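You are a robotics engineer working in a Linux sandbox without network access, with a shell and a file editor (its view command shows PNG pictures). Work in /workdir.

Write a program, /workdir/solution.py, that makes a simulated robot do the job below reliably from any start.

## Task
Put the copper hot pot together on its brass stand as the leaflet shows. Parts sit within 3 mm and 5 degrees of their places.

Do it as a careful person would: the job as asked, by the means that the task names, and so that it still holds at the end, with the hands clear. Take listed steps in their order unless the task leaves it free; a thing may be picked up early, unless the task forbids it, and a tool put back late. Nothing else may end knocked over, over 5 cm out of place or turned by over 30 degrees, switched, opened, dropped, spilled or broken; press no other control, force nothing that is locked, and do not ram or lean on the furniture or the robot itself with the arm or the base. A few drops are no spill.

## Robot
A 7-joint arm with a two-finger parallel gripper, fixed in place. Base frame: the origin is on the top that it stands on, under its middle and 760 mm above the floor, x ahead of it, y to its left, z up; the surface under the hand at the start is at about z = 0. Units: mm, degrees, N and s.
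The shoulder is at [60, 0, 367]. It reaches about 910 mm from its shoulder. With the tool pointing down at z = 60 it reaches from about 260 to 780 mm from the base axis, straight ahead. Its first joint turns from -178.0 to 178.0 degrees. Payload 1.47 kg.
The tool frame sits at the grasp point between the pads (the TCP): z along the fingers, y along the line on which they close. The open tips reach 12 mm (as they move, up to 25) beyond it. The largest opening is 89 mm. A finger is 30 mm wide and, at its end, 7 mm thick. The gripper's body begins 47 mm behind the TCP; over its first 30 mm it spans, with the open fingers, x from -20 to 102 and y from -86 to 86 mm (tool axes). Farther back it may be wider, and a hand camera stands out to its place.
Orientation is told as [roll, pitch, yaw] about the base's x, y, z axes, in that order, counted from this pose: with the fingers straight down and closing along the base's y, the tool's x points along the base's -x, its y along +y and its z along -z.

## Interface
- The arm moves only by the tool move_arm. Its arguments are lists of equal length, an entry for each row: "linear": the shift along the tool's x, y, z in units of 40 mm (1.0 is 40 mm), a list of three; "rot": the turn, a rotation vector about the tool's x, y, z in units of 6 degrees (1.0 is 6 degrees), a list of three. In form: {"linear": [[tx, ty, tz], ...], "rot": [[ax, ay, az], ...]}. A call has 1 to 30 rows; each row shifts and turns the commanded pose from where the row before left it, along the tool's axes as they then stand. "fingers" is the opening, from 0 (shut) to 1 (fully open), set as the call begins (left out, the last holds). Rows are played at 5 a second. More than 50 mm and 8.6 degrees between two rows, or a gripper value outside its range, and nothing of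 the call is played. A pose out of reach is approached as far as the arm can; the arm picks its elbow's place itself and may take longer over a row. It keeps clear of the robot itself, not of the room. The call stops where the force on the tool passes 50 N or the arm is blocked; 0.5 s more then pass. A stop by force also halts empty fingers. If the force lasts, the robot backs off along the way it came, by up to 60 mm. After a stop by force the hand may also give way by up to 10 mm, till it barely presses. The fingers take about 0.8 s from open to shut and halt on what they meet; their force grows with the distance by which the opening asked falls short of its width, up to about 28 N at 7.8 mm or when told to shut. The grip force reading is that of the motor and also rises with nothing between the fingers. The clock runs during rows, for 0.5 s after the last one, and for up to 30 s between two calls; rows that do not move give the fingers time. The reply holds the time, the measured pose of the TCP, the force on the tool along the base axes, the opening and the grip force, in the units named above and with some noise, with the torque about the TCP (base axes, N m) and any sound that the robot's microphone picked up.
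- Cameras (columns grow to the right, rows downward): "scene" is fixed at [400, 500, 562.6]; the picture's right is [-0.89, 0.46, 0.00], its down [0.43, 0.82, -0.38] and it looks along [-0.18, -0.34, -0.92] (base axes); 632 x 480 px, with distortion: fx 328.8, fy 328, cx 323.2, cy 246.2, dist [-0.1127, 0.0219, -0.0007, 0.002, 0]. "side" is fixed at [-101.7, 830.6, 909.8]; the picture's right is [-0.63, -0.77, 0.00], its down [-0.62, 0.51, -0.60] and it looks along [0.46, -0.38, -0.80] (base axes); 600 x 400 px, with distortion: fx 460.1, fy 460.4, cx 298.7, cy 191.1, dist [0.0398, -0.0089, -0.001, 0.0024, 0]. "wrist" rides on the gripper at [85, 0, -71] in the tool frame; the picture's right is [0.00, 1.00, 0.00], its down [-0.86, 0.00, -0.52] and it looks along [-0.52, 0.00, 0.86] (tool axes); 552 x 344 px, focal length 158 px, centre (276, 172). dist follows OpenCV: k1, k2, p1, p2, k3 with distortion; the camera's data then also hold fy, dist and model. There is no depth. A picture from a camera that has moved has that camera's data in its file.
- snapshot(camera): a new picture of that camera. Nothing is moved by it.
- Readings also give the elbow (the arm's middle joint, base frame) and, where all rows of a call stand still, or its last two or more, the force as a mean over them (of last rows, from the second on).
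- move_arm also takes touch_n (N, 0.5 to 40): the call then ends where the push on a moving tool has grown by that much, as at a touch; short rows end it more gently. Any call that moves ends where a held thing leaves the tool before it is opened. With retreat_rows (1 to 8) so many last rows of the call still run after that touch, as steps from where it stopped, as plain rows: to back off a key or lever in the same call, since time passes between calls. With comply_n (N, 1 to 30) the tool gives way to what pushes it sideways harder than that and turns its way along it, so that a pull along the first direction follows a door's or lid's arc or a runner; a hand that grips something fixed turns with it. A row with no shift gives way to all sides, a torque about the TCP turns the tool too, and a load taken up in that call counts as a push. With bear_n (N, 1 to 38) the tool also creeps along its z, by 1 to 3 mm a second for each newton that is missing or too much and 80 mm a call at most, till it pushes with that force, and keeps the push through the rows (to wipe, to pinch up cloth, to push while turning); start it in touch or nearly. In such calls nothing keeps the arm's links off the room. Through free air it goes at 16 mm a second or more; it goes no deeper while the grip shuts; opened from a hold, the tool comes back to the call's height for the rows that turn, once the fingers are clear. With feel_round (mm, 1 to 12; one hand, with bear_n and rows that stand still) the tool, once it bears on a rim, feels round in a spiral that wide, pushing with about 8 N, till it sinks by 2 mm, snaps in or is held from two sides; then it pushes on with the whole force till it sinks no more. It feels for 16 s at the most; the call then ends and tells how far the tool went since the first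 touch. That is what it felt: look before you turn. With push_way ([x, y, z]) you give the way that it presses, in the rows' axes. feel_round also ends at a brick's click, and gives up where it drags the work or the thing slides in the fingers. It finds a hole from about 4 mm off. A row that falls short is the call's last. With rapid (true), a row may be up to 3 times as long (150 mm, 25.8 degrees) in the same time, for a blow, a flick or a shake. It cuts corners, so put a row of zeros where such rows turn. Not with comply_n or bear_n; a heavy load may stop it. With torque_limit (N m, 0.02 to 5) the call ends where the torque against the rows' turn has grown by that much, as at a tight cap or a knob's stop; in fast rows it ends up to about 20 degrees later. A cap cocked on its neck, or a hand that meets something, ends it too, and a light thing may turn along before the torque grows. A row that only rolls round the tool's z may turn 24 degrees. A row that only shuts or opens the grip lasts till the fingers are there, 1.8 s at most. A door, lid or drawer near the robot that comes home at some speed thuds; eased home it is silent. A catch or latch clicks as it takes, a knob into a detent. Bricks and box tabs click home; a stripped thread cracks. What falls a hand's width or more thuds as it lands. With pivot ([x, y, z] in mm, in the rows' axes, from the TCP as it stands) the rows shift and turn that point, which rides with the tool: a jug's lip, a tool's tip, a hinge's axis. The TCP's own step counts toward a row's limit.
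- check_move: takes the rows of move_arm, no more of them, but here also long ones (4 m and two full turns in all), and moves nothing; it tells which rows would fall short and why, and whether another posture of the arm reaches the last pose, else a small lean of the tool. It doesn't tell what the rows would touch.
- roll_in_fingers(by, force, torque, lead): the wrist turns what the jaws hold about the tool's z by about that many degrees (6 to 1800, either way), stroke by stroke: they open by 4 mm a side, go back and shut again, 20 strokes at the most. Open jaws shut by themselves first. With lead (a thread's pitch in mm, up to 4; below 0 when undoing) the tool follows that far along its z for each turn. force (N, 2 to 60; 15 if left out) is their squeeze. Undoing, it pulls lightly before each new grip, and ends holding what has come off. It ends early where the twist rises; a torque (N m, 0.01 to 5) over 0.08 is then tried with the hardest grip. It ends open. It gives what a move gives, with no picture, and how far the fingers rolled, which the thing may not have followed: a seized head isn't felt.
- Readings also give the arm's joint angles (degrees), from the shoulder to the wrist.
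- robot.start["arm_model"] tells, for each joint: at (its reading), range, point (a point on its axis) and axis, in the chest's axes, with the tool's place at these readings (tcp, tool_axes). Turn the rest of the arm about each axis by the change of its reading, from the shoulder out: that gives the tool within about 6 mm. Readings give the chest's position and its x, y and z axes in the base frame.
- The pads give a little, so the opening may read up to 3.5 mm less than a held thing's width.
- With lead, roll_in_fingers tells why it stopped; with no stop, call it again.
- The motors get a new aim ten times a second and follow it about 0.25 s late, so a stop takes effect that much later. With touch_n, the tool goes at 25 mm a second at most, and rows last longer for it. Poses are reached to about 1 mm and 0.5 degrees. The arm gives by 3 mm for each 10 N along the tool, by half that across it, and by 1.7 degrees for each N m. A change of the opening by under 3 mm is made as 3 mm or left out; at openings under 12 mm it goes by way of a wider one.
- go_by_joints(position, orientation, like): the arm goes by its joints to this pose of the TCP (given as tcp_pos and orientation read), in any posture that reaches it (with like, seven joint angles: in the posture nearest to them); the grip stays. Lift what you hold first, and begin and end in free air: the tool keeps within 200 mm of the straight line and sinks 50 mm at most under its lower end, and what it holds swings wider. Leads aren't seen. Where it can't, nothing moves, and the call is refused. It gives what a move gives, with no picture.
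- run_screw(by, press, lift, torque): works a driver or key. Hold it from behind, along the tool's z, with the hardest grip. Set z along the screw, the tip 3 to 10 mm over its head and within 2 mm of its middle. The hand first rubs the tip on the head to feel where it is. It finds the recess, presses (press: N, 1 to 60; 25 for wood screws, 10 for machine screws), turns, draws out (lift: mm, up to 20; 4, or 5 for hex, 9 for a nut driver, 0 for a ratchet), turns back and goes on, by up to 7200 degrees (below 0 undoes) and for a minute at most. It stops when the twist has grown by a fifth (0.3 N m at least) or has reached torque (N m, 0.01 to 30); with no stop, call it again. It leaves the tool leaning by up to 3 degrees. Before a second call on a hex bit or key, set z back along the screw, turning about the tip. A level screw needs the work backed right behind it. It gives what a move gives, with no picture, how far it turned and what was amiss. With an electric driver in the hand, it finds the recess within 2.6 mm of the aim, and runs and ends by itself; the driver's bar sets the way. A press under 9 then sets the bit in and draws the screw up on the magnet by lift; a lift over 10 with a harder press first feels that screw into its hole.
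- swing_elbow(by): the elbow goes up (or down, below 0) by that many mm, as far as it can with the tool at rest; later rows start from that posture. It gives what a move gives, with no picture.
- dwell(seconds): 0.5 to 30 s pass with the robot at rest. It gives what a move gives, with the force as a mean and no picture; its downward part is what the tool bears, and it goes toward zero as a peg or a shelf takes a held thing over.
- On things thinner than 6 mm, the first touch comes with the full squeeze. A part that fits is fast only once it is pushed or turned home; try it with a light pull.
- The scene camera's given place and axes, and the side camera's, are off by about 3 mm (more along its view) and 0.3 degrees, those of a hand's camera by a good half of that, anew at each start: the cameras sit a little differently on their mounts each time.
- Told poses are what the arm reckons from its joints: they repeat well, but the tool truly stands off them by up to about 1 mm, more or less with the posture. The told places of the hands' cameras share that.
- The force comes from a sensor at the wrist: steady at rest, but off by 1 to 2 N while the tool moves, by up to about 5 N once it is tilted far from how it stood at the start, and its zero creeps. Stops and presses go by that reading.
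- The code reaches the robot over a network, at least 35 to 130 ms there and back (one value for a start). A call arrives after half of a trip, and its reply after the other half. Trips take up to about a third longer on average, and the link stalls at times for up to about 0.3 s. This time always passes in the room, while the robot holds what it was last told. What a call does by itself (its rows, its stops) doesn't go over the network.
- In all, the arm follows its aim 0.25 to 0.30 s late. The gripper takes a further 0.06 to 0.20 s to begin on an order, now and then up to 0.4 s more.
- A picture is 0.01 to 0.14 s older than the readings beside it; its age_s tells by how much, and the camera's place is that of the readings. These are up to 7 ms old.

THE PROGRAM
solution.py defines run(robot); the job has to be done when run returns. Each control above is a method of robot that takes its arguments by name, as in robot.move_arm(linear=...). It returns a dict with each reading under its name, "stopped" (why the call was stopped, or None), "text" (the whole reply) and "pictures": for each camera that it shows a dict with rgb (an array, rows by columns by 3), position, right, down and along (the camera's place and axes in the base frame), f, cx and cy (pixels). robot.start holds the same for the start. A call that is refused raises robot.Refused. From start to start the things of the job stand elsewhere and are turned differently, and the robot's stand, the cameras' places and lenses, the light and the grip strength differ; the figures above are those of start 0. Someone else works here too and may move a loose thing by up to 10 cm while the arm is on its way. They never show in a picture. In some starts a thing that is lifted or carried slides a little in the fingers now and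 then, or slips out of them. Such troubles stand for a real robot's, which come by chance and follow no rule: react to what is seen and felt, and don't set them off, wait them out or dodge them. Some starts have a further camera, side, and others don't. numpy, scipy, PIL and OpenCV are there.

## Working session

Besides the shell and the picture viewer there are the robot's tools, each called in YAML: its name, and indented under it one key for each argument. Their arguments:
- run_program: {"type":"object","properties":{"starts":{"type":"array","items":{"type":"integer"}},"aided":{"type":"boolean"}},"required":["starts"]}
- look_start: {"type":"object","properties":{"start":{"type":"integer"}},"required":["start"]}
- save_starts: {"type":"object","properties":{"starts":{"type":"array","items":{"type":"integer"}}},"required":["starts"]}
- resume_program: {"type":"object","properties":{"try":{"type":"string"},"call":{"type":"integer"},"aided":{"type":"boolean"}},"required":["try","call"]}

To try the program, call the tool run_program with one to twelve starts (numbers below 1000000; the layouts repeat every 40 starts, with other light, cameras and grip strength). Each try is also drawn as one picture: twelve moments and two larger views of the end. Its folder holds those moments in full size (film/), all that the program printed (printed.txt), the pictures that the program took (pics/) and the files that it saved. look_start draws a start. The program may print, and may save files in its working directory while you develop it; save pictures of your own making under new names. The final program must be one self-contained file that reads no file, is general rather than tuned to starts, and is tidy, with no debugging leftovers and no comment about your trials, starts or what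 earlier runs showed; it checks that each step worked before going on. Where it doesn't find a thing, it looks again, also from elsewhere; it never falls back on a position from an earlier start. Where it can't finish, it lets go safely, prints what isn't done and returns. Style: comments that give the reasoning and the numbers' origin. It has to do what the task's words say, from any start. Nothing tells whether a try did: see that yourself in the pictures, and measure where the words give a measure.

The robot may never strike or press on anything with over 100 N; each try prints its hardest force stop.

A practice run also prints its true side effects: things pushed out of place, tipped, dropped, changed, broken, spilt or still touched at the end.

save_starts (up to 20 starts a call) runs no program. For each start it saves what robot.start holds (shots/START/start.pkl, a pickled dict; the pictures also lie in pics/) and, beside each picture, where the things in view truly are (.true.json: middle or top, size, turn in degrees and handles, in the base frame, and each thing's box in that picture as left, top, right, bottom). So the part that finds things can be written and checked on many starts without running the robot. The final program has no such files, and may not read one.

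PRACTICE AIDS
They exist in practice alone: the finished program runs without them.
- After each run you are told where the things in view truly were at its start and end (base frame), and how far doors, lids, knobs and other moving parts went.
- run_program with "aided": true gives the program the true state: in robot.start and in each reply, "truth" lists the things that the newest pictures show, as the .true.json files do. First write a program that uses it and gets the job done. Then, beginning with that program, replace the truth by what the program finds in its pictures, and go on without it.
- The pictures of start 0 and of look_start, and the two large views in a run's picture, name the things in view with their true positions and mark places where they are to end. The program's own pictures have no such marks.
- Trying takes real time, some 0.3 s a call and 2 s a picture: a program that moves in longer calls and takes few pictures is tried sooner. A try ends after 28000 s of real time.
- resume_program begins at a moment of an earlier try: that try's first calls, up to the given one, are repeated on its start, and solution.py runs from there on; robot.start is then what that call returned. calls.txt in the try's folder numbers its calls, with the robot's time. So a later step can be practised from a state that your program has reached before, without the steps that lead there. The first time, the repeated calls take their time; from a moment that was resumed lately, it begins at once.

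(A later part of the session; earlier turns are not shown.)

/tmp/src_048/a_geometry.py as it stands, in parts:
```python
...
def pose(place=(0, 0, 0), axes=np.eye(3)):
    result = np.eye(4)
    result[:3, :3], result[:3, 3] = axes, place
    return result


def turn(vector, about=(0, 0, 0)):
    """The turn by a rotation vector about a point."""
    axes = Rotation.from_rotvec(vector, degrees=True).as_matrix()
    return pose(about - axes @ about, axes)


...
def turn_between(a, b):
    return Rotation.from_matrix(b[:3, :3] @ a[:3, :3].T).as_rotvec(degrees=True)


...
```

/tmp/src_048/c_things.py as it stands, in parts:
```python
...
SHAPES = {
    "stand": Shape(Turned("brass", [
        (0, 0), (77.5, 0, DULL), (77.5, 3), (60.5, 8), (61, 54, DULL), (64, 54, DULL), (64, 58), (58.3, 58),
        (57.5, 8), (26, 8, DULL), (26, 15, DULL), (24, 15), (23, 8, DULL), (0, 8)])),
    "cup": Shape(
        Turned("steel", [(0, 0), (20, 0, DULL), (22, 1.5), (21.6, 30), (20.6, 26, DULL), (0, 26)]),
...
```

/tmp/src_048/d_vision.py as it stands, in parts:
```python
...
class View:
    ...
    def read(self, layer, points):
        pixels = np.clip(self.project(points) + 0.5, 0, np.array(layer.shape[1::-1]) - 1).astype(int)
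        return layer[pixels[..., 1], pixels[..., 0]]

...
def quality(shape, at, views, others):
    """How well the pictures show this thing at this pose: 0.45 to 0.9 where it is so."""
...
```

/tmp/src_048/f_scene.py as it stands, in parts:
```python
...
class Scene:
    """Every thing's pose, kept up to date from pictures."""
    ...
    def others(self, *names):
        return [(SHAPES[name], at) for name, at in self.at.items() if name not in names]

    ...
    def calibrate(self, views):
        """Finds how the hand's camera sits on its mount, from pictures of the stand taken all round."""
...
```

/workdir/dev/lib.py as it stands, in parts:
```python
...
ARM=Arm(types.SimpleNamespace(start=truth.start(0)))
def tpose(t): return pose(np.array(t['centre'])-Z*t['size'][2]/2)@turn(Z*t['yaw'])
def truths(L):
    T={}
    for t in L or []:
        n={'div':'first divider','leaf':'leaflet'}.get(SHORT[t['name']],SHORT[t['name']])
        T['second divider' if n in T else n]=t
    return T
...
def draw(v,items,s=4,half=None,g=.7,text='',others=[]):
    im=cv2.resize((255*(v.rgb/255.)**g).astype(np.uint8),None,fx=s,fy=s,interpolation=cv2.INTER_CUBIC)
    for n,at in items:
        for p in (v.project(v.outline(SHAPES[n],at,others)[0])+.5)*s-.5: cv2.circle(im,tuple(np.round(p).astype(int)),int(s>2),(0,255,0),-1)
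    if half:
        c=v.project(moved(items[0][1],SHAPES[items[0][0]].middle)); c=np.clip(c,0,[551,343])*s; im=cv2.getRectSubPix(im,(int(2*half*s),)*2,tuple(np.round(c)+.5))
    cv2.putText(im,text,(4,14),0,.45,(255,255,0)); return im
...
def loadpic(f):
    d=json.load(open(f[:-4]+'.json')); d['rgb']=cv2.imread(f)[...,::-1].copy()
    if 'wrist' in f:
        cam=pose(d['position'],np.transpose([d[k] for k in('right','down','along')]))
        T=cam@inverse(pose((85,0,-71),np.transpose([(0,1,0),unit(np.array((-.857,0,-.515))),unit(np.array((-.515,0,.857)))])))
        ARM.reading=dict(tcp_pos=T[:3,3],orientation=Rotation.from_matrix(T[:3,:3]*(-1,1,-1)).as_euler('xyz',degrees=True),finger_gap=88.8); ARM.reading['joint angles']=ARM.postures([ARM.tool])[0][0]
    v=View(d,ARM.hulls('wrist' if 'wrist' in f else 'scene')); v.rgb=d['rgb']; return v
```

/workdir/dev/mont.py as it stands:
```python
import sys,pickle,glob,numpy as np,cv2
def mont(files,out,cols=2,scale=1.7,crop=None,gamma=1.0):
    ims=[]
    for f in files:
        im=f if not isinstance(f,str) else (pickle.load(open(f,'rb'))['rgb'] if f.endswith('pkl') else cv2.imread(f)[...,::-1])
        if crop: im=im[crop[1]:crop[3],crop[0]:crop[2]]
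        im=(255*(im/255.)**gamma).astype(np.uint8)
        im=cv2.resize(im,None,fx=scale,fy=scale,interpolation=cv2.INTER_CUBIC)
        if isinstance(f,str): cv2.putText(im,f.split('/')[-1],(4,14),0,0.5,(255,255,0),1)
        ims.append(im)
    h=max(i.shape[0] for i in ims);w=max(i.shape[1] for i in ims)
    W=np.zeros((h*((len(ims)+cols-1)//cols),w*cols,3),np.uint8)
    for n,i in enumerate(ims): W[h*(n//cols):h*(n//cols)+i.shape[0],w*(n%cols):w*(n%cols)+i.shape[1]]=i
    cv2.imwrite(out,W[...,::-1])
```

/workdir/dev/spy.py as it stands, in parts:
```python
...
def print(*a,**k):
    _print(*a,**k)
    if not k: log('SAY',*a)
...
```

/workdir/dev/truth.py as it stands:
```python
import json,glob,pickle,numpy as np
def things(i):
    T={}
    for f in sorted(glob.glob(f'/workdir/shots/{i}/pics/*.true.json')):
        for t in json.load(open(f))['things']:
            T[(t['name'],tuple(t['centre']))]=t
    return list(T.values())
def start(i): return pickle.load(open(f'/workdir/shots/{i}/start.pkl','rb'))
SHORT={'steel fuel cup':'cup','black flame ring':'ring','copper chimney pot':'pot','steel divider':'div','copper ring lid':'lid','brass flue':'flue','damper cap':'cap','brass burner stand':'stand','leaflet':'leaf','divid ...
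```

```bash
cd /workdir && grep -n "^def align" -A44 src/d_vision.py; cat > /tmp/k373.py <<'E'
exec(open('/workdir/dev/lib.py').read())
def P(x,y,z,a): return pose((x,y,z))@turn(a*Z)
L=lambda k:loadpic(f'runs/049_start373/pics/{k:03d}_wrist.png')
if __name__=='__main__':
  ims=[]
  for x0 in (524,43),(530.3,41.2):
    vs=[L(k) for k in (24,26,29,31)]
    s=Scene(ARM); s.at.update({n:tpose(t) for n,t in truths(truth.things(13)).items()}); s.at['stand']=P(*x0,0,0)
    s.calibrate(vs)
    print(x0,s.mount[:3,3],turn_between(pose(),s.mount),s.at['stand'][:3,3],[round(float(quality(SHAPES['stand'],s.at['stand'],[v],s.others('stand'))),2) for v in vs])
    ims.append(np.hstack([draw(v,[('stand',s.at['stand'])],s=2,half=85)[...,::-1] for v in vs]))
  cv2.imwrite('/tmp/k.png',np.vstack(ims))
E
python /tmp/k373.py
```

```text
170:def align(sightings, y, reaches):
171-    """Lays outlines on the pictures' edges, which it seeks within each of the reaches in turn.
172-
173-    sightings(y) lists (view, shape, pose, others) for the unknowns y. These are counted in their
174-    own expected spread, so that what the pictures don't tell goes to zero.
175-    """
176-    for reach in reaches:
177-        marks = []
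178-        for index, (view, shape, at, others) in enumerate(sightings(y)):
179-            points, normals, _ = view.outline(shape, at, others)
180-            if len(points):
181-                marks.append((index, moved(inverse(at), points), normals, *view.nearest_edges(points, normals, reach)))
182-        if not marks:
183-            break
184-
185-        def misfit(y):
186-            now = sightings(y)
187-            return np.concatenate([((now[i][0].project(moved(now[i][2], own)) - found) * normals).sum(1)
188-                                   for i, own, normals, found, _ in marks])
189-
190-        errors, change, ones = misfit(y), 0 * y, np.eye(len(y))
191-        slopes = np.array([(misfit(y + 0.01 * step) - errors) / 0.01 for step in ones])
192-        for trust in np.geomspace(reach, reach / 4, 5):  # far-off edges count for less and less
193-            weights = np.concatenate([m[4] for m in marks]) / (1 + ((errors + change @ slopes) / trust) ** 2)
194-            change = -np.linalg.solve(slopes * weights @ slopes.T + ones, slopes @ (weights * errors) + y)
195-        y = y + change
196-    return y
197-
198-
199-def fit(shape, at, views, others, slack, axes=np.eye(3), trials=1200):
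200-    """The pose near `at` that suits the pictures best; slack is how far it may shift and turn in these axes."""
201-    spread, y = np.kron(np.eye(2), axes) * slack, np.zeros(6)
202-
203-    def placed(y):
204-        return nudged(at, spread @ y, moved(at, shape.middle))
205-
206-    for scale in 1, 0.3:  # a coarse and a finer scatter of poses bring it within the 3 pixels that align reaches
207-        steps = scale * np.r_[[0 * y], np.random.default_rng(0).uniform(-1, 1, (trials, 6))]
208-        shifts, turns = np.split(steps @ spread.T, 2, axis=1)
209-        turns = Rotation.from_rotvec(-turns, degrees=True).as_matrix()
210-        middle, merit = moved(placed(y), shape.middle), -0.003 * norm(steps)
211-        for view in views:
212-            points, normals, share = view.outline(shape, placed(y), others)
213-            points = (few(points, 120) - middle) @ turns + middle + shifts[:, None]
214-            merit += share * view.agreement(view.broad_slant if scale == 1 else view.slant, points, few(normals, 120))
(524, 43) [0.37 0.13 0.72] [0.21 0.18 0.1 ] [525.91  42.48   0.04] [0.85, 0.65, 0.58, 0.84]
(530.3, 41.2) [ 1.99 -2.91 -1.34] [0.18 0.19 0.06] [529.66  41.3    0.11] [0.85, 0.9, 0.87, 0.84]
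```

View /tmp/k.png

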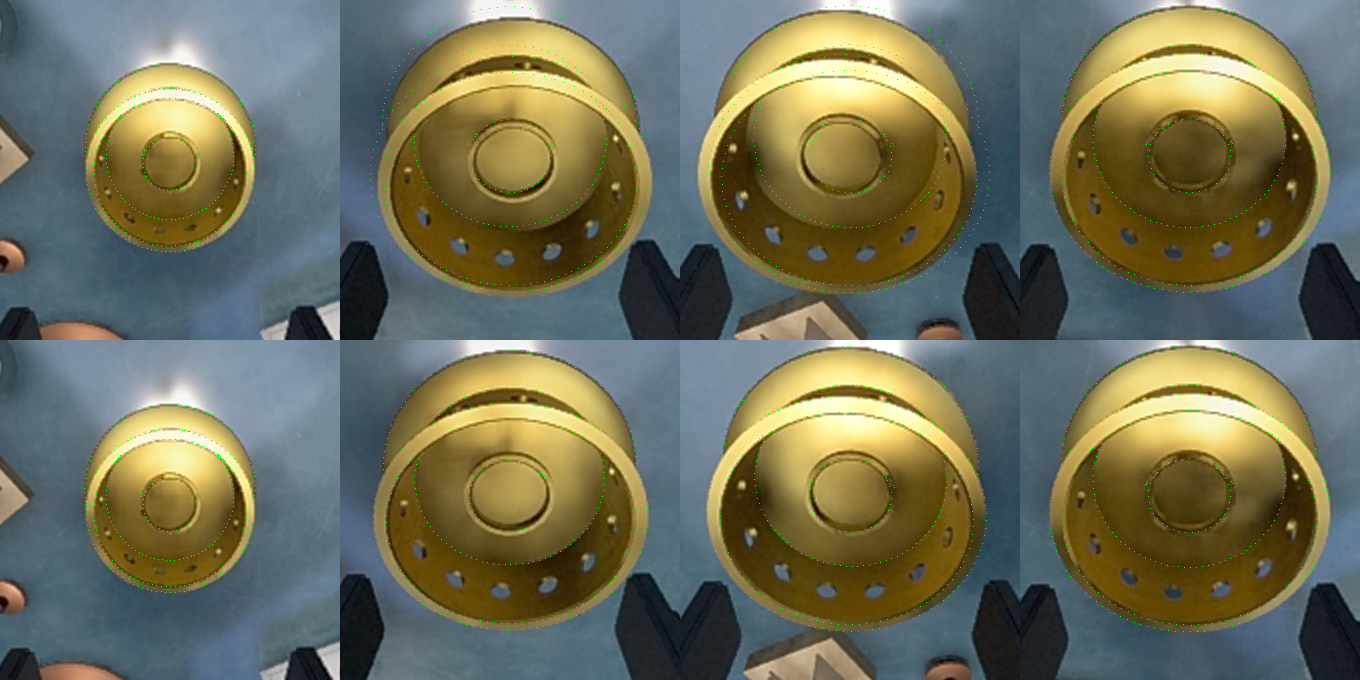

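```bash
cd /workdir; md5sum solution.py /tmp/final_048.py; wc -l src/*.py; cat /tmp/k373.py; cat dev/lib.py; cat dev/ed.py; ls runs | tail -40
```

```text
15dd4e72481b48b0d667f22239f1e566  solution.py
15dd4e72481b48b0d667f22239f1e566  /tmp/final_048.py
  118 src/a_geometry.py
  138 src/b_shapes.py
  136 src/c_things.py
  285 src/d_vision.py
  147 src/e_arm.py
  160 src/f_scene.py
  211 src/g_plan.py
  495 src/h_job.py
 1690 total
exec(open('/workdir/dev/lib.py').read())
def P(x,y,z,a): return pose((x,y,z))@turn(a*Z)
L=lambda k:loadpic(f'runs/049_start373/pics/{k:03d}_wrist.png')
if __name__=='__main__':
  ims=[]
  for x0 in (524,43),(530.3,41.2):
    vs=[L(k) for k in (24,26,29,31)]
    s=Scene(ARM); s.at.update({n:tpose(t) for n,t in truths(truth.things(13)).items()}); s.at['stand']=P(*x0,0,0)
    s.calibrate(vs)
    print(x0,s.mount[:3,3],turn_between(pose(),s.mount),s.at['stand'][:3,3],[round(float(quality(SHAPES['stand'],s.at['stand'],[v],s.others('stand'))),2) for v in vs])
    ims.append(np.hstack([draw(v,[('stand',s.at['stand'])],s=2,half=85)[...,::-1] for v in vs]))
  cv2.imwrite('/tmp/k.png',np.vstack(ims))
import sys,pickle,glob,time,os; sys.path.insert(0,'/workdir/dev'); os.chdir('/workdir')
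for f in sorted(glob.glob('/workdir/src/*.py')): exec(compile(open(f).read(),f,'exec'))
from mont import mont
from truth import SHORT
np.set_printoptions(precision=2,suppress=True,linewidth=200)
CAMS=pickle.load(open('/workdir/dev/cams.pkl','rb'))
import types,truth
ARM=Arm(types.SimpleNamespace(start=truth.start(0)))
def tpose(t): return pose(np.array(t['centre'])-Z*t['size'][2]/2)@turn(Z*t['yaw'])
def truths(L):
    T={}
    for t in L or []:
        n={'div':'first divider','leaf':'leaflet'}.get(SHORT[t['name']],SHORT[t['name']])
        T['second divider' if n in T else n]=t
    return T
def load(f,cal=True):
    f=sorted(glob.glob(f+'*'))[0]; d=pickle.load(open(f,'rb')); c=CAMS.get(f.split('/')[-2],np.zeros(6))*cal
    ARM.reading=dict(tcp_pos=d['tcp'],orientation=Rotation.from_matrix(d['R']*(-1,1,-1)).as_euler('xyz',degrees=True),finger_gap=d['gap']); ARM.reading['joint angles']=d['joints'] if 'joints' in d else ARM.postures([ARM.tool])[0][0]
    v=View(d,ARM.hulls('scene')) if 'dist' in d else View(d,ARM.hulls('wrist'),d.get('mount',pose(c[:3])@turn(c[3:6]))); v.d=d; v.rgb=d['rgb']; v.name=f[5:-4]; v.tool=pose(d['tcp'],d['R'])
    v.T=truths(d.get('truth')); v.P={n:tpose(t) for n,t in v.T.items() if t['tilt']<10}
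    return v
def oth(v,n): return [(SHAPES[m],p) for m,p in v.P.items() if m!=n]
def draw(v,items,s=4,half=None,g=.7,text='',others=[]):
    im=cv2.resize((255*(v.rgb/255.)**g).astype(np.uint8),None,fx=s,fy=s,interpolation=cv2.INTER_CUBIC)
    for n,at in items:
        for p in (v.project(v.outline(SHAPES[n],at,others)[0])+.5)*s-.5: cv2.circle(im,tuple(np.round(p).astype(int)),int(s>2),(0,255,0),-1)
    if half:
        c=v.project(moved(items[0][1],SHAPES[items[0][0]].middle)); c=np.clip(c,0,[551,343])*s; im=cv2.getRectSubPix(im,(int(2*half*s),)*2,tuple(np.round(c)+.5))
    cv2.putText(im,text,(4,14),0,.45,(255,255,0)); return im
def scene_of(v):
    s=Scene(ARM); s.at=dict(v.d['at']); s.mount=v.d['mount']; s.on,done,sq,s.ground=v.d['state']; s.on=dict(s.on)
    j=Job.__new__(Job); j.arm=ARM; j.scene=s; j.done=done; j.square=sq; j.held=v.d['held']; ARM.aim=v.tool
    if j.held: j.grasp=inverse(v.tool)@s.at[j.held]
    return s,j
import json
def loadpic(f):
    d=json.load(open(f[:-4]+'.json')); d['rgb']=cv2.imread(f)[...,::-1].copy()
    if 'wrist' in f:
        cam=pose(d['position'],np.transpose([d[k] for k in('right','down','along')]))
        T=cam@inverse(pose((85,0,-71),np.transpose([(0,1,0),unit(np.array((-.857,0,-.515))),unit(np.array((-.515,0,.857)))])))
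        ARM.reading=dict(tcp_pos=T[:3,3],orientation=Rotation.from_matrix(T[:3,:3]*(-1,1,-1)).as_euler('xyz',degrees=True),finger_gap=88.8); ARM.reading['joint angles']=ARM.postures([ARM.tool])[0][0]
    v=View(d,ARM.hulls('wrist' if 'wrist' in f else 'scene')); v.rgb=d['rgb']; return v
import glob
def sub(f,a,b):
    f=glob.glob(f'/workdir/src/{f}_*.py')[0] if len(f)==1 else f
    s=open(f).read(); assert a in s,(f,a); open(f,'w').write(s.replace(a,b))
def block(f,a,b,new):
    f=glob.glob(f'/workdir/src/{f}_*.py')[0] if len(f)==1 else f
    s=open(f).read(); i=s.index(a); j=s.index(b,i+1) if b else len(s); open(f,'w').write(s[:i]+new+s[j:])
043_start12
043_start21
043_start27
043_start34
043_start5
044_start12
045_start12
046_start14
046_start17
046_start20
046_start25
046_start3
046_start31
046_start38
046_start9
047_start3
048_start352
048_start353
048_start354
048_start355
048_start356
048_start357
048_start358
048_start359
048_start360
048_start361
048_start362
048_start363
049_start364
049_start365
049_start366
049_start367
049_start368
049_start369
049_start370
049_start371
049_start372
049_start373
049_start374
049_start375
```

```bash
cd /workdir; cat src/f_scene.py
```

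```text
# --------------------------------------------------------- where things are

SURE = 0.65  # a quality that no false match comes near
SEEN = 0.42  # the least that counts as a sighting
THERE = 0.3  # the least that confirms a thing where it is expected; an empty place gives up to 0.2


def best_of(matches):
    """The best of some pairs of a quality and a pose."""
    return max([(0, None), *matches], key=lambda match: match[0])


class Scene:
    """Every thing's pose, kept up to date from pictures."""

    def __init__(self, arm):
        self.arm, self.mount = arm, pose()
        self.at = {"pedestal": pose()}
        self.on = {}  # what a part sits in, where it doesn't stand on the table

    def look(self, camera="wrist"):
        picture = self.arm.robot.snapshot(camera=camera)["pictures"][camera]
        return View(picture, self.arm.hulls(camera), self.mount if camera == "wrist" else pose())

    def others(self, *names):
        return [(SHAPES[name], at) for name, at in self.at.items() if name not in names]

    def middle(self, name):
        return moved(self.at[name], SHAPES[name].middle)

    def bottom(self, name):
        return self.bottom(self.on[name]) if name in self.on else name

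    def move(self, name, to):
        """Gives a thing a new pose; what sits in it goes along."""
        for part in [part for part, base in self.on.items() if base == name]:
            self.move(part, to @ inverse(self.at[name]) @ self.at[part])
        self.at[name] = to

    def free_slots(self, name):
        """A divider's poses in the rack's slots, which are 48 mm apart; first with the cut corner clockwise."""
        slots = [self.at["rack"] @ turn(angle * Z) @ pose((0, y, 6)) for y in (24, -24) for angle in (0, 180)]
        taken = [at for shape, at in self.others(name) if shape is DIVIDER]
        return [slot for slot in slots if name in DIVIDERS and all(apart(slot, at) > 20 for at in taken)]

    def refit(self, name, views, *slacks, axes=np.eye(3), margin=0.1, elsewhere=()):
        """Corrects a thing's pose, and tells whether the pictures show it there.

        A later, wider slack is only used where it suits the pictures better by the margin, and
        one of the poses listed as elsewhere only where it beats the last slack by twice that.
        """
        shape, others = SHAPES[name], self.others(name)
        fits = [fit(shape, self.at[name], views, others, slack, axes) for slack in slacks]
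        fits += [fit(shape, at, views, others, slacks[-1], axes) for at in elsewhere]
        if shape.fittings and len(views) > 1:
            fits = [fit(shape, face(shape, at, views, others), views, others, (0.5, 0.5, 0, 0, 0, 3)) for at in fits]
        merits = np.array([quality(shape, at, views, others) for at in fits])
        best = (merits - margin * np.r_[:len(slacks), [len(slacks) + 1] * len(elsewhere)]).argmax()
        if merits[best] > THERE:
            self.move(name, unspun(fits[best], self.at[name]) if shape.round else fits[best])
        return merits[best] > THERE

    def best_fit(self, name, views, guesses, others, slack, allowed=lambda at: True):
        """The best that can be made of these guesses, as (quality, pose)."""
        shape, found = SHAPES[name], []
        for at in guesses:
            at = face(shape, fit(shape, at, views, others, slack), views, others)
            at = fit(shape, at, views, others, slack)
            found.append((quality(shape, at, views, others) * allowed(at), at))
            if found[-1][0] > SURE:
                break
        return best_of(found)

    def can_rest(self, name, at):
        """Whether a part could lie like this: sunk into nothing, and either level or propped by something."""
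        skin = moved(at, SHAPES[name].skin)
        rooms = np.min([shape.distance(there, skin) for shape, there in self.others(name)], 0)
        level = min(abs(tilt(at) - norm(FALLS[name].rests))) < 6 and skin[:, 2].min() < 3
        return (rooms < -1).mean() < 0.1 and skin[:, 2].min() > -4 and (level or rooms.min() < 4)

    def search_table(self, name, views, centre, reach, rest=0 * X):
        """Seeks a thing that stands on the table, or that rests there after the given turn."""
        shape, others, pitch = SHAPES[name], self.others(name), SHAPES[name].bound / 8
        guesses = guess_by_colour(shape, shape.stances([rest]), square(centre, reach, pitch), views, others)
        return self.best_fit(name, views, guesses, others, (1.5 * pitch + 2, 1.5 * pitch + 2, 0, 0, 0, 10))

    def search_fallen(self, name, views, centre, askew):
        """Seeks a part on the table or on other things near by; if askew, up to 35 degrees from how it can rest."""
        shape, others = SHAPES[name], self.others(name)
        views = [view.without(others) for view in views]
        stances, places = shape.stances(FALLS[name].rests, 10), square(centre, 90 if askew else 130, 3)
        if askew:
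            leans = np.random.default_rng(0).uniform(-35, 35, (500, 3)) * (1, 1, 0)
            stances = [shape.grounded(turn(lean) @ stance) for lean, stance in zip(leans, itertools.cycle(stances))]
        tops = self.skyline(name, "leaflet", within=0)(places)
        guesses = guess_by_edges(shape, stances, np.r_[places, (places + np.outer(tops, Z))[tops > 0]], views, others)
        slack = (4, 4, 6, 10, 10, 10) if askew else (4, 4, 1, 0, 0, 8)
        return self.best_fit(name, views, guesses, others, slack, functools.partial(self.can_rest, name))

    def shows(self, name, view):
        return quality(SHAPES[name], self.at[name], [view], self.others(name)) > THERE

    def missing(self, name, view):
        """Whether a picture should show a thing and doesn't."""
        return view.outline(SHAPES[name], self.at[name], self.others(name))[2] > 0.45 and not self.shows(name, view)

    def refresh(self, view, held=None):
        """Finds again what this picture should show and doesn't: someone may have moved it by 10 cm."""
        views = [view]
        for name in [name for name in self.at if name not in ("pedestal", held, *DIVIDERS)]:
            if not self.missing(name, view) or (name in self.on and self.shows(self.on[name], view)):
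                continue
            shape, at = SHAPES[name], self.at[name]
            views[1:] = views[1:] or [self.look("scene")]
            stack = [other for other in self.at if self.bottom(other) == self.bottom(name)]
            middle, pitch = self.middle(name), shape.bound / 8
            stances = [turn(angle * Z, middle) @ at for angle in ([0] if shape.round else range(-45, 46, 15))]
            guesses = guess_by_colour(shape, stances, square((0, 0), 120, pitch), views, self.others(*stack))
            slack = pitch + 3, pitch + 3, 0, 0, 0, 10 * (not shape.round)
            merit, now = self.best_fit(name, views, guesses, self.others(*stack), slack)
            if merit > SEEN and apart(now, at) > 12:  # less is within a far view's error
                print(f"The {name} has moved by {apart(now, at):.0f} mm.")
                self.move(self.bottom(name), now @ inverse(at) @ self.at[self.bottom(name)])

    def calibrate(self, views):
        """Finds how the hand's camera sits on its mount, from pictures of the stand taken all round."""
        start, others = self.at["stand"], self.others("stand")
        spread = np.array([1.5, 1.5, 2, 0.2, 0.2, 0.2, 4, 4, 0.5])  # the mount's stated errors, and the stand's

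        def sightings(y):
            change = spread * y
            self.mount, self.at["stand"] = pose(change[:3]) @ turn(change[3:6]), pose(change[6:]) @ start
            for view in views:
                view.remount(self.mount)
            return [(view, SHAPES["stand"], self.at["stand"], others) for view in views]

        sightings(align(sightings, np.zeros(9), (5, 3, 2, 1.5)))

    def outside(self, places):
        """How far places lie outside the ground that the things stood on, which is surely table."""
        return np.array([-cv2.pointPolygonTest(self.ground, tuple(place[:2]), True) for place in places])

    def mark_ground(self):
        feet = [moved(at, shape.skin[shape.skin[:, 2] < 10]) for shape, at in self.others("pedestal")]
        self.ground = cv2.convexHull(np.concatenate(feet)[:, :2].astype(np.float32))

    def skyline(self, *without, within=16):
        """A function that tells for points how high things stand within so many mm of them."""
        heights, cell = np.zeros((600, 600), np.float32), 4  # 1.2 m to each side, beyond the arm's reach

        def cells(points):
            return tuple(np.moveaxis(np.clip(points[..., :2] / cell + 300, 0, 599).astype(int), -1, 0))

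        for shape, at in self.others(*without):
            skin = moved(at, shape.skin)
            np.maximum.at(heights, cells(skin), skin[:, 2])
        heights = cv2.dilate(heights, cv2.getStructuringElement(cv2.MORPH_ELLIPSE, (2 * within // cell + 1,) * 2))
        return lambda points: heights[cells(points)]
```

```bash
cd /workdir; cat src/d_vision.py
```

```text
# ------------------------------------------------------------------ seeing
# A thing is found by its colour, and then placed exactly by laying the edges of its shape
# on those of the picture. `others` is always a list of (shape, pose) that may hide it.

COLOURS = ["brass", "copper", "pink", "wood", "black", "paper", "steel", "glint"]


def ramp(value, zero, one):
    return np.clip((value - zero) / (one - zero), 0, 1)


def surroundings(layer):
    return cv2.resize(ndimage.median_filter(layer[::6, ::6], 15), layer.shape[::-1])


def likeness(rgb):
    """How much each pixel looks like each of the COLOURS, by ratios that shade doesn't change.

    The bounds lie between the clusters that the materials form under all the lights.
    """
    red, green, blue = cv2.split(np.log(cv2.GaussianBlur(rgb, (0, 0), 1) + 12))
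    a, b, bright, white = red - green, green - blue, red - np.median(red), np.minimum(red, blue)
    # Black iron has nearly the table's hue, so it is told by being less green than the table round it.
    table = surroundings(np.where(b > -0.05, -0.35, a))
    pink = ramp(a, 0.05, 0.2) * ramp(b, -0.05, -0.15)
    grey = ramp(a, -0.25, -0.15) * ramp(a, 0.15, 0.08) * ramp(b, 0.1, 0.03)
    return np.dstack([
        ramp(b - a, 0.1, 0.25) * ramp(b, -0.1, 0.05),
        ramp(a - b, 0, 0.08) * ramp(a, 0.03, 0.18) * ramp(b, -0.15, -0.03),
        pink,
        ramp(abs(b - a - 0.06), 0.2, 0.1) * ramp(b, -0.05, 0.03) * ramp(a, 0.3, 0.23),
        ramp(a - table, 0.03, 0.12) * ramp(b, 0.1, 0) * ramp(a, 0.3, 0.15) * ramp(bright, 0.6, 0.3),
        grey * ramp(bright, 0.3, 0.6),
        1 - 2 * pink,  # steel mirrors any colour, but is never mistaken for the fuel
        (grey * ramp(bright, 0, 0.3) + ramp(white - surroundings(white), 0.03, 0.2)) / 2])  # steel that faces up


class View:
    """A picture made ready for matching. The hulls are sets of points round what the robot hides in it."""

    def __init__(self, picture, hulls, mount=pose()):
        self.told = pose(picture["position"], np.transpose([picture[k] for k in ("right", "down", "along")]))
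        self.focal = np.array([picture["f"], picture.get("fy", picture["f"])])
        self.centre, self.lens = np.array([picture["cx"], picture["cy"]]) - 0.5, picture.get("dist")
        self.remount(mount)
        rgb = np.asarray(picture["rgb"], np.float32)
        self.colours = likeness(rgb)
        # Brightness and two colour contrasts, as logarithms so that edges in shade count as much as those in light.
        opposed = np.float32([[0.33, 0.34, 0.33], [0.7, 0, -0.7], [0.5, -1, 0.5]])
        self.image = np.log(cv2.GaussianBlur(rgb, (0, 0), 0.6) + 40) @ opposed.T
        # Each pixel's edge direction as a doubled angle: of length 1 on a clear edge and 0 in the grain.
        down, right = np.gradient(self.image, axis=(0, 1))
        xx, xy, yy = (cv2.GaussianBlur(p.sum(2), (0, 0), 0.8) for p in (right * right, right * down, down * down))
        self.slant = np.dstack([xx - yy, 2 * xy]) / (xx + yy + 3 * np.median(xx + yy))[..., None]
        self.broad_slant = cv2.GaussianBlur(self.slant, (0, 0), 1.5)
        self.open = np.zeros(rgb.shape[:2], bool)
        self.open[3:-3, 3:-3] = True
        for hull in hulls:
            self.open &= ~self.cover(hull)

    def remount(self, mount):
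        self.camera = self.told @ mount
        self.eye = self.camera[:3, 3]

    def project(self, points):
        seen = (points - self.eye) @ self.camera[:3, :3]
        flat = seen[..., :2] / np.maximum(seen[..., 2:], 1)
        if self.lens is not None:
            k1, k2, p1, p2, k3 = self.lens
            square = np.minimum((flat ** 2).sum(-1, keepdims=True), 2.5)  # the model folds back beyond the picture
            flat = (flat * (1 + square * (k1 + square * (k2 + square * k3)))
                    + 2 * flat * np.clip(flat @ (p2, p1), -0.1, 0.1)[..., None] + square * (p2, p1))
        return flat * self.focal + self.centre

    def cover(self, points):
        """The pixels within the points' hull, and two more all round."""
        mask = np.zeros(self.open.shape, np.uint8)
        points = points[(points - self.eye) @ self.camera[:3, 2] > 10]
        if len(points):
            cv2.fillConvexPoly(mask, cv2.convexHull(self.project(points).round().astype(np.int32)), 1)
        return cv2.dilate(mask, np.ones((5, 5))) > 0

    def read(self, layer, points):
        pixels = np.clip(self.project(points) + 0.5, 0, np.array(layer.shape[1::-1]) - 1).astype(int)
        return layer[pixels[..., 1], pixels[..., 0]]

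    def clear(self, points, things):
        """Which points have a line of sight to the camera past these things."""
        clear, ahead = np.ones(len(points), bool), unit(self.eye - points)
        for shape, at in things:
            middle = moved(at, shape.middle) - points
            close = clear & (norm(np.cross(ahead, middle)) < shape.bound)
            steps = np.arange(-shape.bound, shape.bound, 2) + (ahead * middle).sum(1)[close, None]
            rays = points[close, None] + ahead[close, None] * np.maximum(steps, 1.5)[..., None]
            clear[close] = shape.distance(at, rays, 1).min(1) > -0.5
        return clear

    def outline(self, shape, at, others, spacing=None):
        """The edge points that show, their normals in the picture, and their share of an open view."""
        pixel = norm(moved(at, shape.middle) - self.eye) / self.focal[0]
        points, directions = shape.edges(at, self.eye, spacing or max(min(2 * pixel, 4), shape.bound / 20))
        keep = self.clear(points, [(shape, at)])
        count = keep.sum()
        keep &= self.read(self.open, points)
        keep[keep] = self.clear(points[keep], others)
        return points[keep], self.normals(points[keep], directions[keep]), keep.sum() / (count + 1)

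    def normals(self, points, directions):
        return unit(self.project(points + 0.1 * directions) - self.project(points))[..., ::-1] * (1, -1)

    def agreement(self, slant, points, normals):
        """1 where the picture has an edge with this normal at each point, 0 for chance."""
        x, y = np.moveaxis(normals, -1, 0)
        doubled = np.stack([x * x - y * y, 2 * x * y], -1)
        return (self.read(slant, points) * doubled).sum((-1, -2)) / (x.shape[-1] + 1)

    def nearest_edges(self, points, normals, reach):
        """For each point the best edge within reach along its normal, to a part of a pixel, and its weight."""
        pixels, steps = self.project(points), np.arange(-reach - 1, reach + 1.1, 0.25)
        lines = (pixels[:, None] + normals[:, None] * steps[:, None]).astype(np.float32)
        values = cv2.remap(self.image, lines, None, cv2.INTER_CUBIC, borderMode=cv2.BORDER_REPLICATE)
        slope, steps = norm(values[:, 4:] - values[:, :-4]), steps[3:-3]
        before, here, after = slope[:, :-2], slope[:, 1:-1], slope[:, 2:]
        merit = (here > before) * (here >= after) * here * np.exp(-(steps / reach) ** 2)
        best = np.arange(len(points)), merit.argmax(1)
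        before, here, after = before[best], here[best], after[best]
        offset = steps[best[1]] + 0.125 * np.clip((before - after) / (before - 2 * here + after - 1e-9), -1, 1)
        weight = (merit[best] > 0) * here ** 2 / (here ** 2 + 0.06 ** 2)  # a step of under 6 % may be grain
        return pixels + normals * offset[:, None], weight

    def without(self, things):
        """This view with only the edges that these things don't account for."""
        known, rest = np.zeros_like(self.slant), copy.copy(self)
        for shape, at in things:
            points, normals, _ = self.outline(shape, at, things, 2)
            for pixel, (x, y) in zip(self.project(points).round().astype(int), normals):
                cv2.circle(known, pixel, 2, (x * x - y * y, 2 * x * y), -1)
        rest.slant = self.slant * ((self.slant * known).sum(2, keepdims=True) < 0.5)
        rest.broad_slant = cv2.GaussianBlur(rest.slant, (0, 0), 1.5)
        return rest

    def other_colours(self, things):
        """The colours that these things don't account for; nothing of the leaflet's drawings counts."""
        layers = self.colours * self.open[..., None]
        for shape, at in things:
            for solid in shape.solids:
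                layer = slice(None) if solid.colour == "paper" else COLOURS.index(solid.colour)
                layers[self.cover(moved(at @ solid.at, solid.skin[::5])), layer] = 0
        return layers


def quality(shape, at, views, others):
    """How well the pictures show this thing at this pose: 0.45 to 0.9 where it is so."""
    total = weight = 0
    skin, colours = moved(at, shape.skin[shape.sample]), shape.colours[shape.sample]
    lit = shape.distance(at, skin + 3 * Z) > -0.7  # an underside, like the leaflet's back, is too dark to tell
    for view in views:
        points, normals, share = view.outline(shape, at, others)
        facing = shape.distance(at, skin + 4 * unit(view.eye - skin)) > 1  # a grazing view shows no colour
        seen = lit & facing & view.read(view.open, skin) & view.clear(skin, [(shape, at)] + others)
        telling = seen & (colours != "steel")
        if share > 0.2 and seen.any():
            alike = view.read(view.colours, skin)[np.arange(len(skin)), [COLOURS.index(c) for c in colours]]
            colour = alike[telling if telling.sum() > 10 else seen].mean()
            total += share * view.agreement(view.slant, points, normals) * ramp(colour, 0, 0.5)
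            weight += share
    return total / max(weight, 0.5)  # less than half an outline is weaker proof


def align(sightings, y, reaches):
    """Lays outlines on the pictures' edges, which it seeks within each of the reaches in turn.

    sightings(y) lists (view, shape, pose, others) for the unknowns y. These are counted in their
    own expected spread, so that what the pictures don't tell goes to zero.
    """
    for reach in reaches:
        marks = []
        for index, (view, shape, at, others) in enumerate(sightings(y)):
            points, normals, _ = view.outline(shape, at, others)
            if len(points):
                marks.append((index, moved(inverse(at), points), normals, *view.nearest_edges(points, normals, reach)))
        if not marks:
            break

        def misfit(y):
            now = sightings(y)
            return np.concatenate([((now[i][0].project(moved(now[i][2], own)) - found) * normals).sum(1)
                                   for i, own, normals, found, _ in marks])

        errors, change, ones = misfit(y), 0 * y, np.eye(len(y))
        slopes = np.array([(misfit(y + 0.01 * step) - errors) / 0.01 for step in ones])
        for trust in np.geomspace(reach, reach / 4, 5):  # far-off edges count for less and less
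            weights = np.concatenate([m[4] for m in marks]) / (1 + ((errors + change @ slopes) / trust) ** 2)
            change = -np.linalg.solve(slopes * weights @ slopes.T + ones, slopes @ (weights * errors) + y)
        y = y + change
    return y


def fit(shape, at, views, others, slack, axes=np.eye(3), trials=1200):
    """The pose near `at` that suits the pictures best; slack is how far it may shift and turn in these axes."""
    spread, y = np.kron(np.eye(2), axes) * slack, np.zeros(6)

    def placed(y):
        return nudged(at, spread @ y, moved(at, shape.middle))

    for scale in 1, 0.3:  # a coarse and a finer scatter of poses bring it within the 3 pixels that align reaches
        steps = scale * np.r_[[0 * y], np.random.default_rng(0).uniform(-1, 1, (trials, 6))]
        shifts, turns = np.split(steps @ spread.T, 2, axis=1)
        turns = Rotation.from_rotvec(-turns, degrees=True).as_matrix()
        middle, merit = moved(placed(y), shape.middle), -0.003 * norm(steps)
        for view in views:
            points, normals, share = view.outline(shape, placed(y), others)
            points = (few(points, 120) - middle) @ turns + middle + shifts[:, None]
            merit += share * view.agreement(view.broad_slant if scale == 1 else view.slant, points, few(normals, 120))
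        y = y + steps[merit.argmax()]
    return placed(align(lambda y: [(view, shape, placed(y), others) for view in views], y, (3, 2, 1.5)))


def face(shape, at, views, others):
    """Turns the pot or the lid about its axis to where its handles or knobs are seen; leaves other things."""
    if not shape.fittings:
        return at
    others = others + [(shape.body, at)]
    return max((at @ turn(angle * Z) for angle in range(-90, 90, 3)),
               key=lambda choice: quality(shape.fittings, choice, views, others))


def peaks(merit, shape, stances, places, count):
    """The best few poses of a table of merits by place and stance, none close to a better one."""
    best = []
    while len(best) < count and merit.max(initial=0) > 0.1:
        i, j = np.unravel_index(merit.argmax(), merit.shape)
        best.append(pose(places[i]) @ stances[j])
        alike = [norm(turn_between(stance, stances[j])) < 40 for stance in stances]
        merit[np.ix_(norm(places - places[i]) < 0.4 * shape.bound, alike)] = 0
    return best


def guess_by_colour(shape, stances, places, views, others):
    """Of each stance shifted to each place, those with most of the thing's colour on it and least round it."""
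    skin, colours = shape.skin[shape.sample], shape.colours[shape.sample]
    colour = next(solid.colour for solid in shape.solids if solid.colour != "steel")
    skin, sizes = skin[colours == colour][:50], (1, 1.7)  # the skin itself, and blown up to lie beside the thing
    if colour == "paper":  # drawings cover much of the sheet, so it is told by its white margin
        skin, sizes = few(shape.edges(pose(), Z, 30)[0], 50), (0.88, 1.15)
    layers = [(view, view.other_colours(others)[..., COLOURS.index(colour)]) for view in views]
    middles = places + moved(stances[0], skin.mean(0))
    places = places[sum(view.read(cv2.blur(layer, (15, 15)), middles) for view, layer in layers) > 0.15]
    merit = np.zeros((len(places), len(stances)))
    for j, stance in enumerate(stances):
        for sign, size in zip((1, -1), sizes):
            points = places[:, None] + moved(stance, size * skin + (1 - size) * skin.mean(0))
            merit[:, j] += sign * sum(view.read(layer, points).mean(-1) for view, layer in layers)
    return peaks(merit, shape, stances, places, 8)


def guess_by_edges(shape, stances, places, views, others):
    """Of each stance shifted to each place, those that lie best on edges and have the thing's colour on top. Slow."""
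    merit = np.zeros((len(places), len(stances)))
    colour = COLOURS.index(shape.solids[0].colour.replace("steel", "glint"))
    tiles = (places - places.min(0)) // (3 * shape.bound)  # within a tile the thing looks much the same
    tops = [few(shape.top(stance), 12) for stance in stances]
    for view in views:
        slant, shown = view.broad_slant, view.clear(places + shape.bound * Z, others)
        for tile in np.unique(tiles[shown], axis=0):
            within = shown & (tiles == tile).all(1)
            centre, some = places[within].mean(0), places[within, None]
            for j, stance in enumerate(stances):
                points, normals, share = view.outline(shape.body, pose(centre) @ stance, [])
                merit[within, j] += (share * view.agreement(slant, few(points, 50) - centre + some, few(normals, 50))
                                     * (0.5 + view.read(view.colours[..., colour], tops[j] + some).mean(1)))
    return peaks(merit, shape, stances, places, 10)


def edge_heading(views, inside, roughly):
    """The heading of the table's edge that lies to the right when one looks roughly along it from inside."""
    headings = roughly + np.arange(-40, 40, 0.5)
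    ahead = toward(headings)[:, None, None]
    lines = inside + np.cross(ahead, Z) * np.arange(90, 450, 4)[:, None, None]  # from just beyond the stand's foot
    points = lines + ahead * np.arange(-400, 400, 20)[:, None]
    merit = sum(view.agreement(view.broad_slant * view.open[..., None], points, view.normals(points, ahead))
                for view in views)
    return headings[merit.max(1).argmax()]
```

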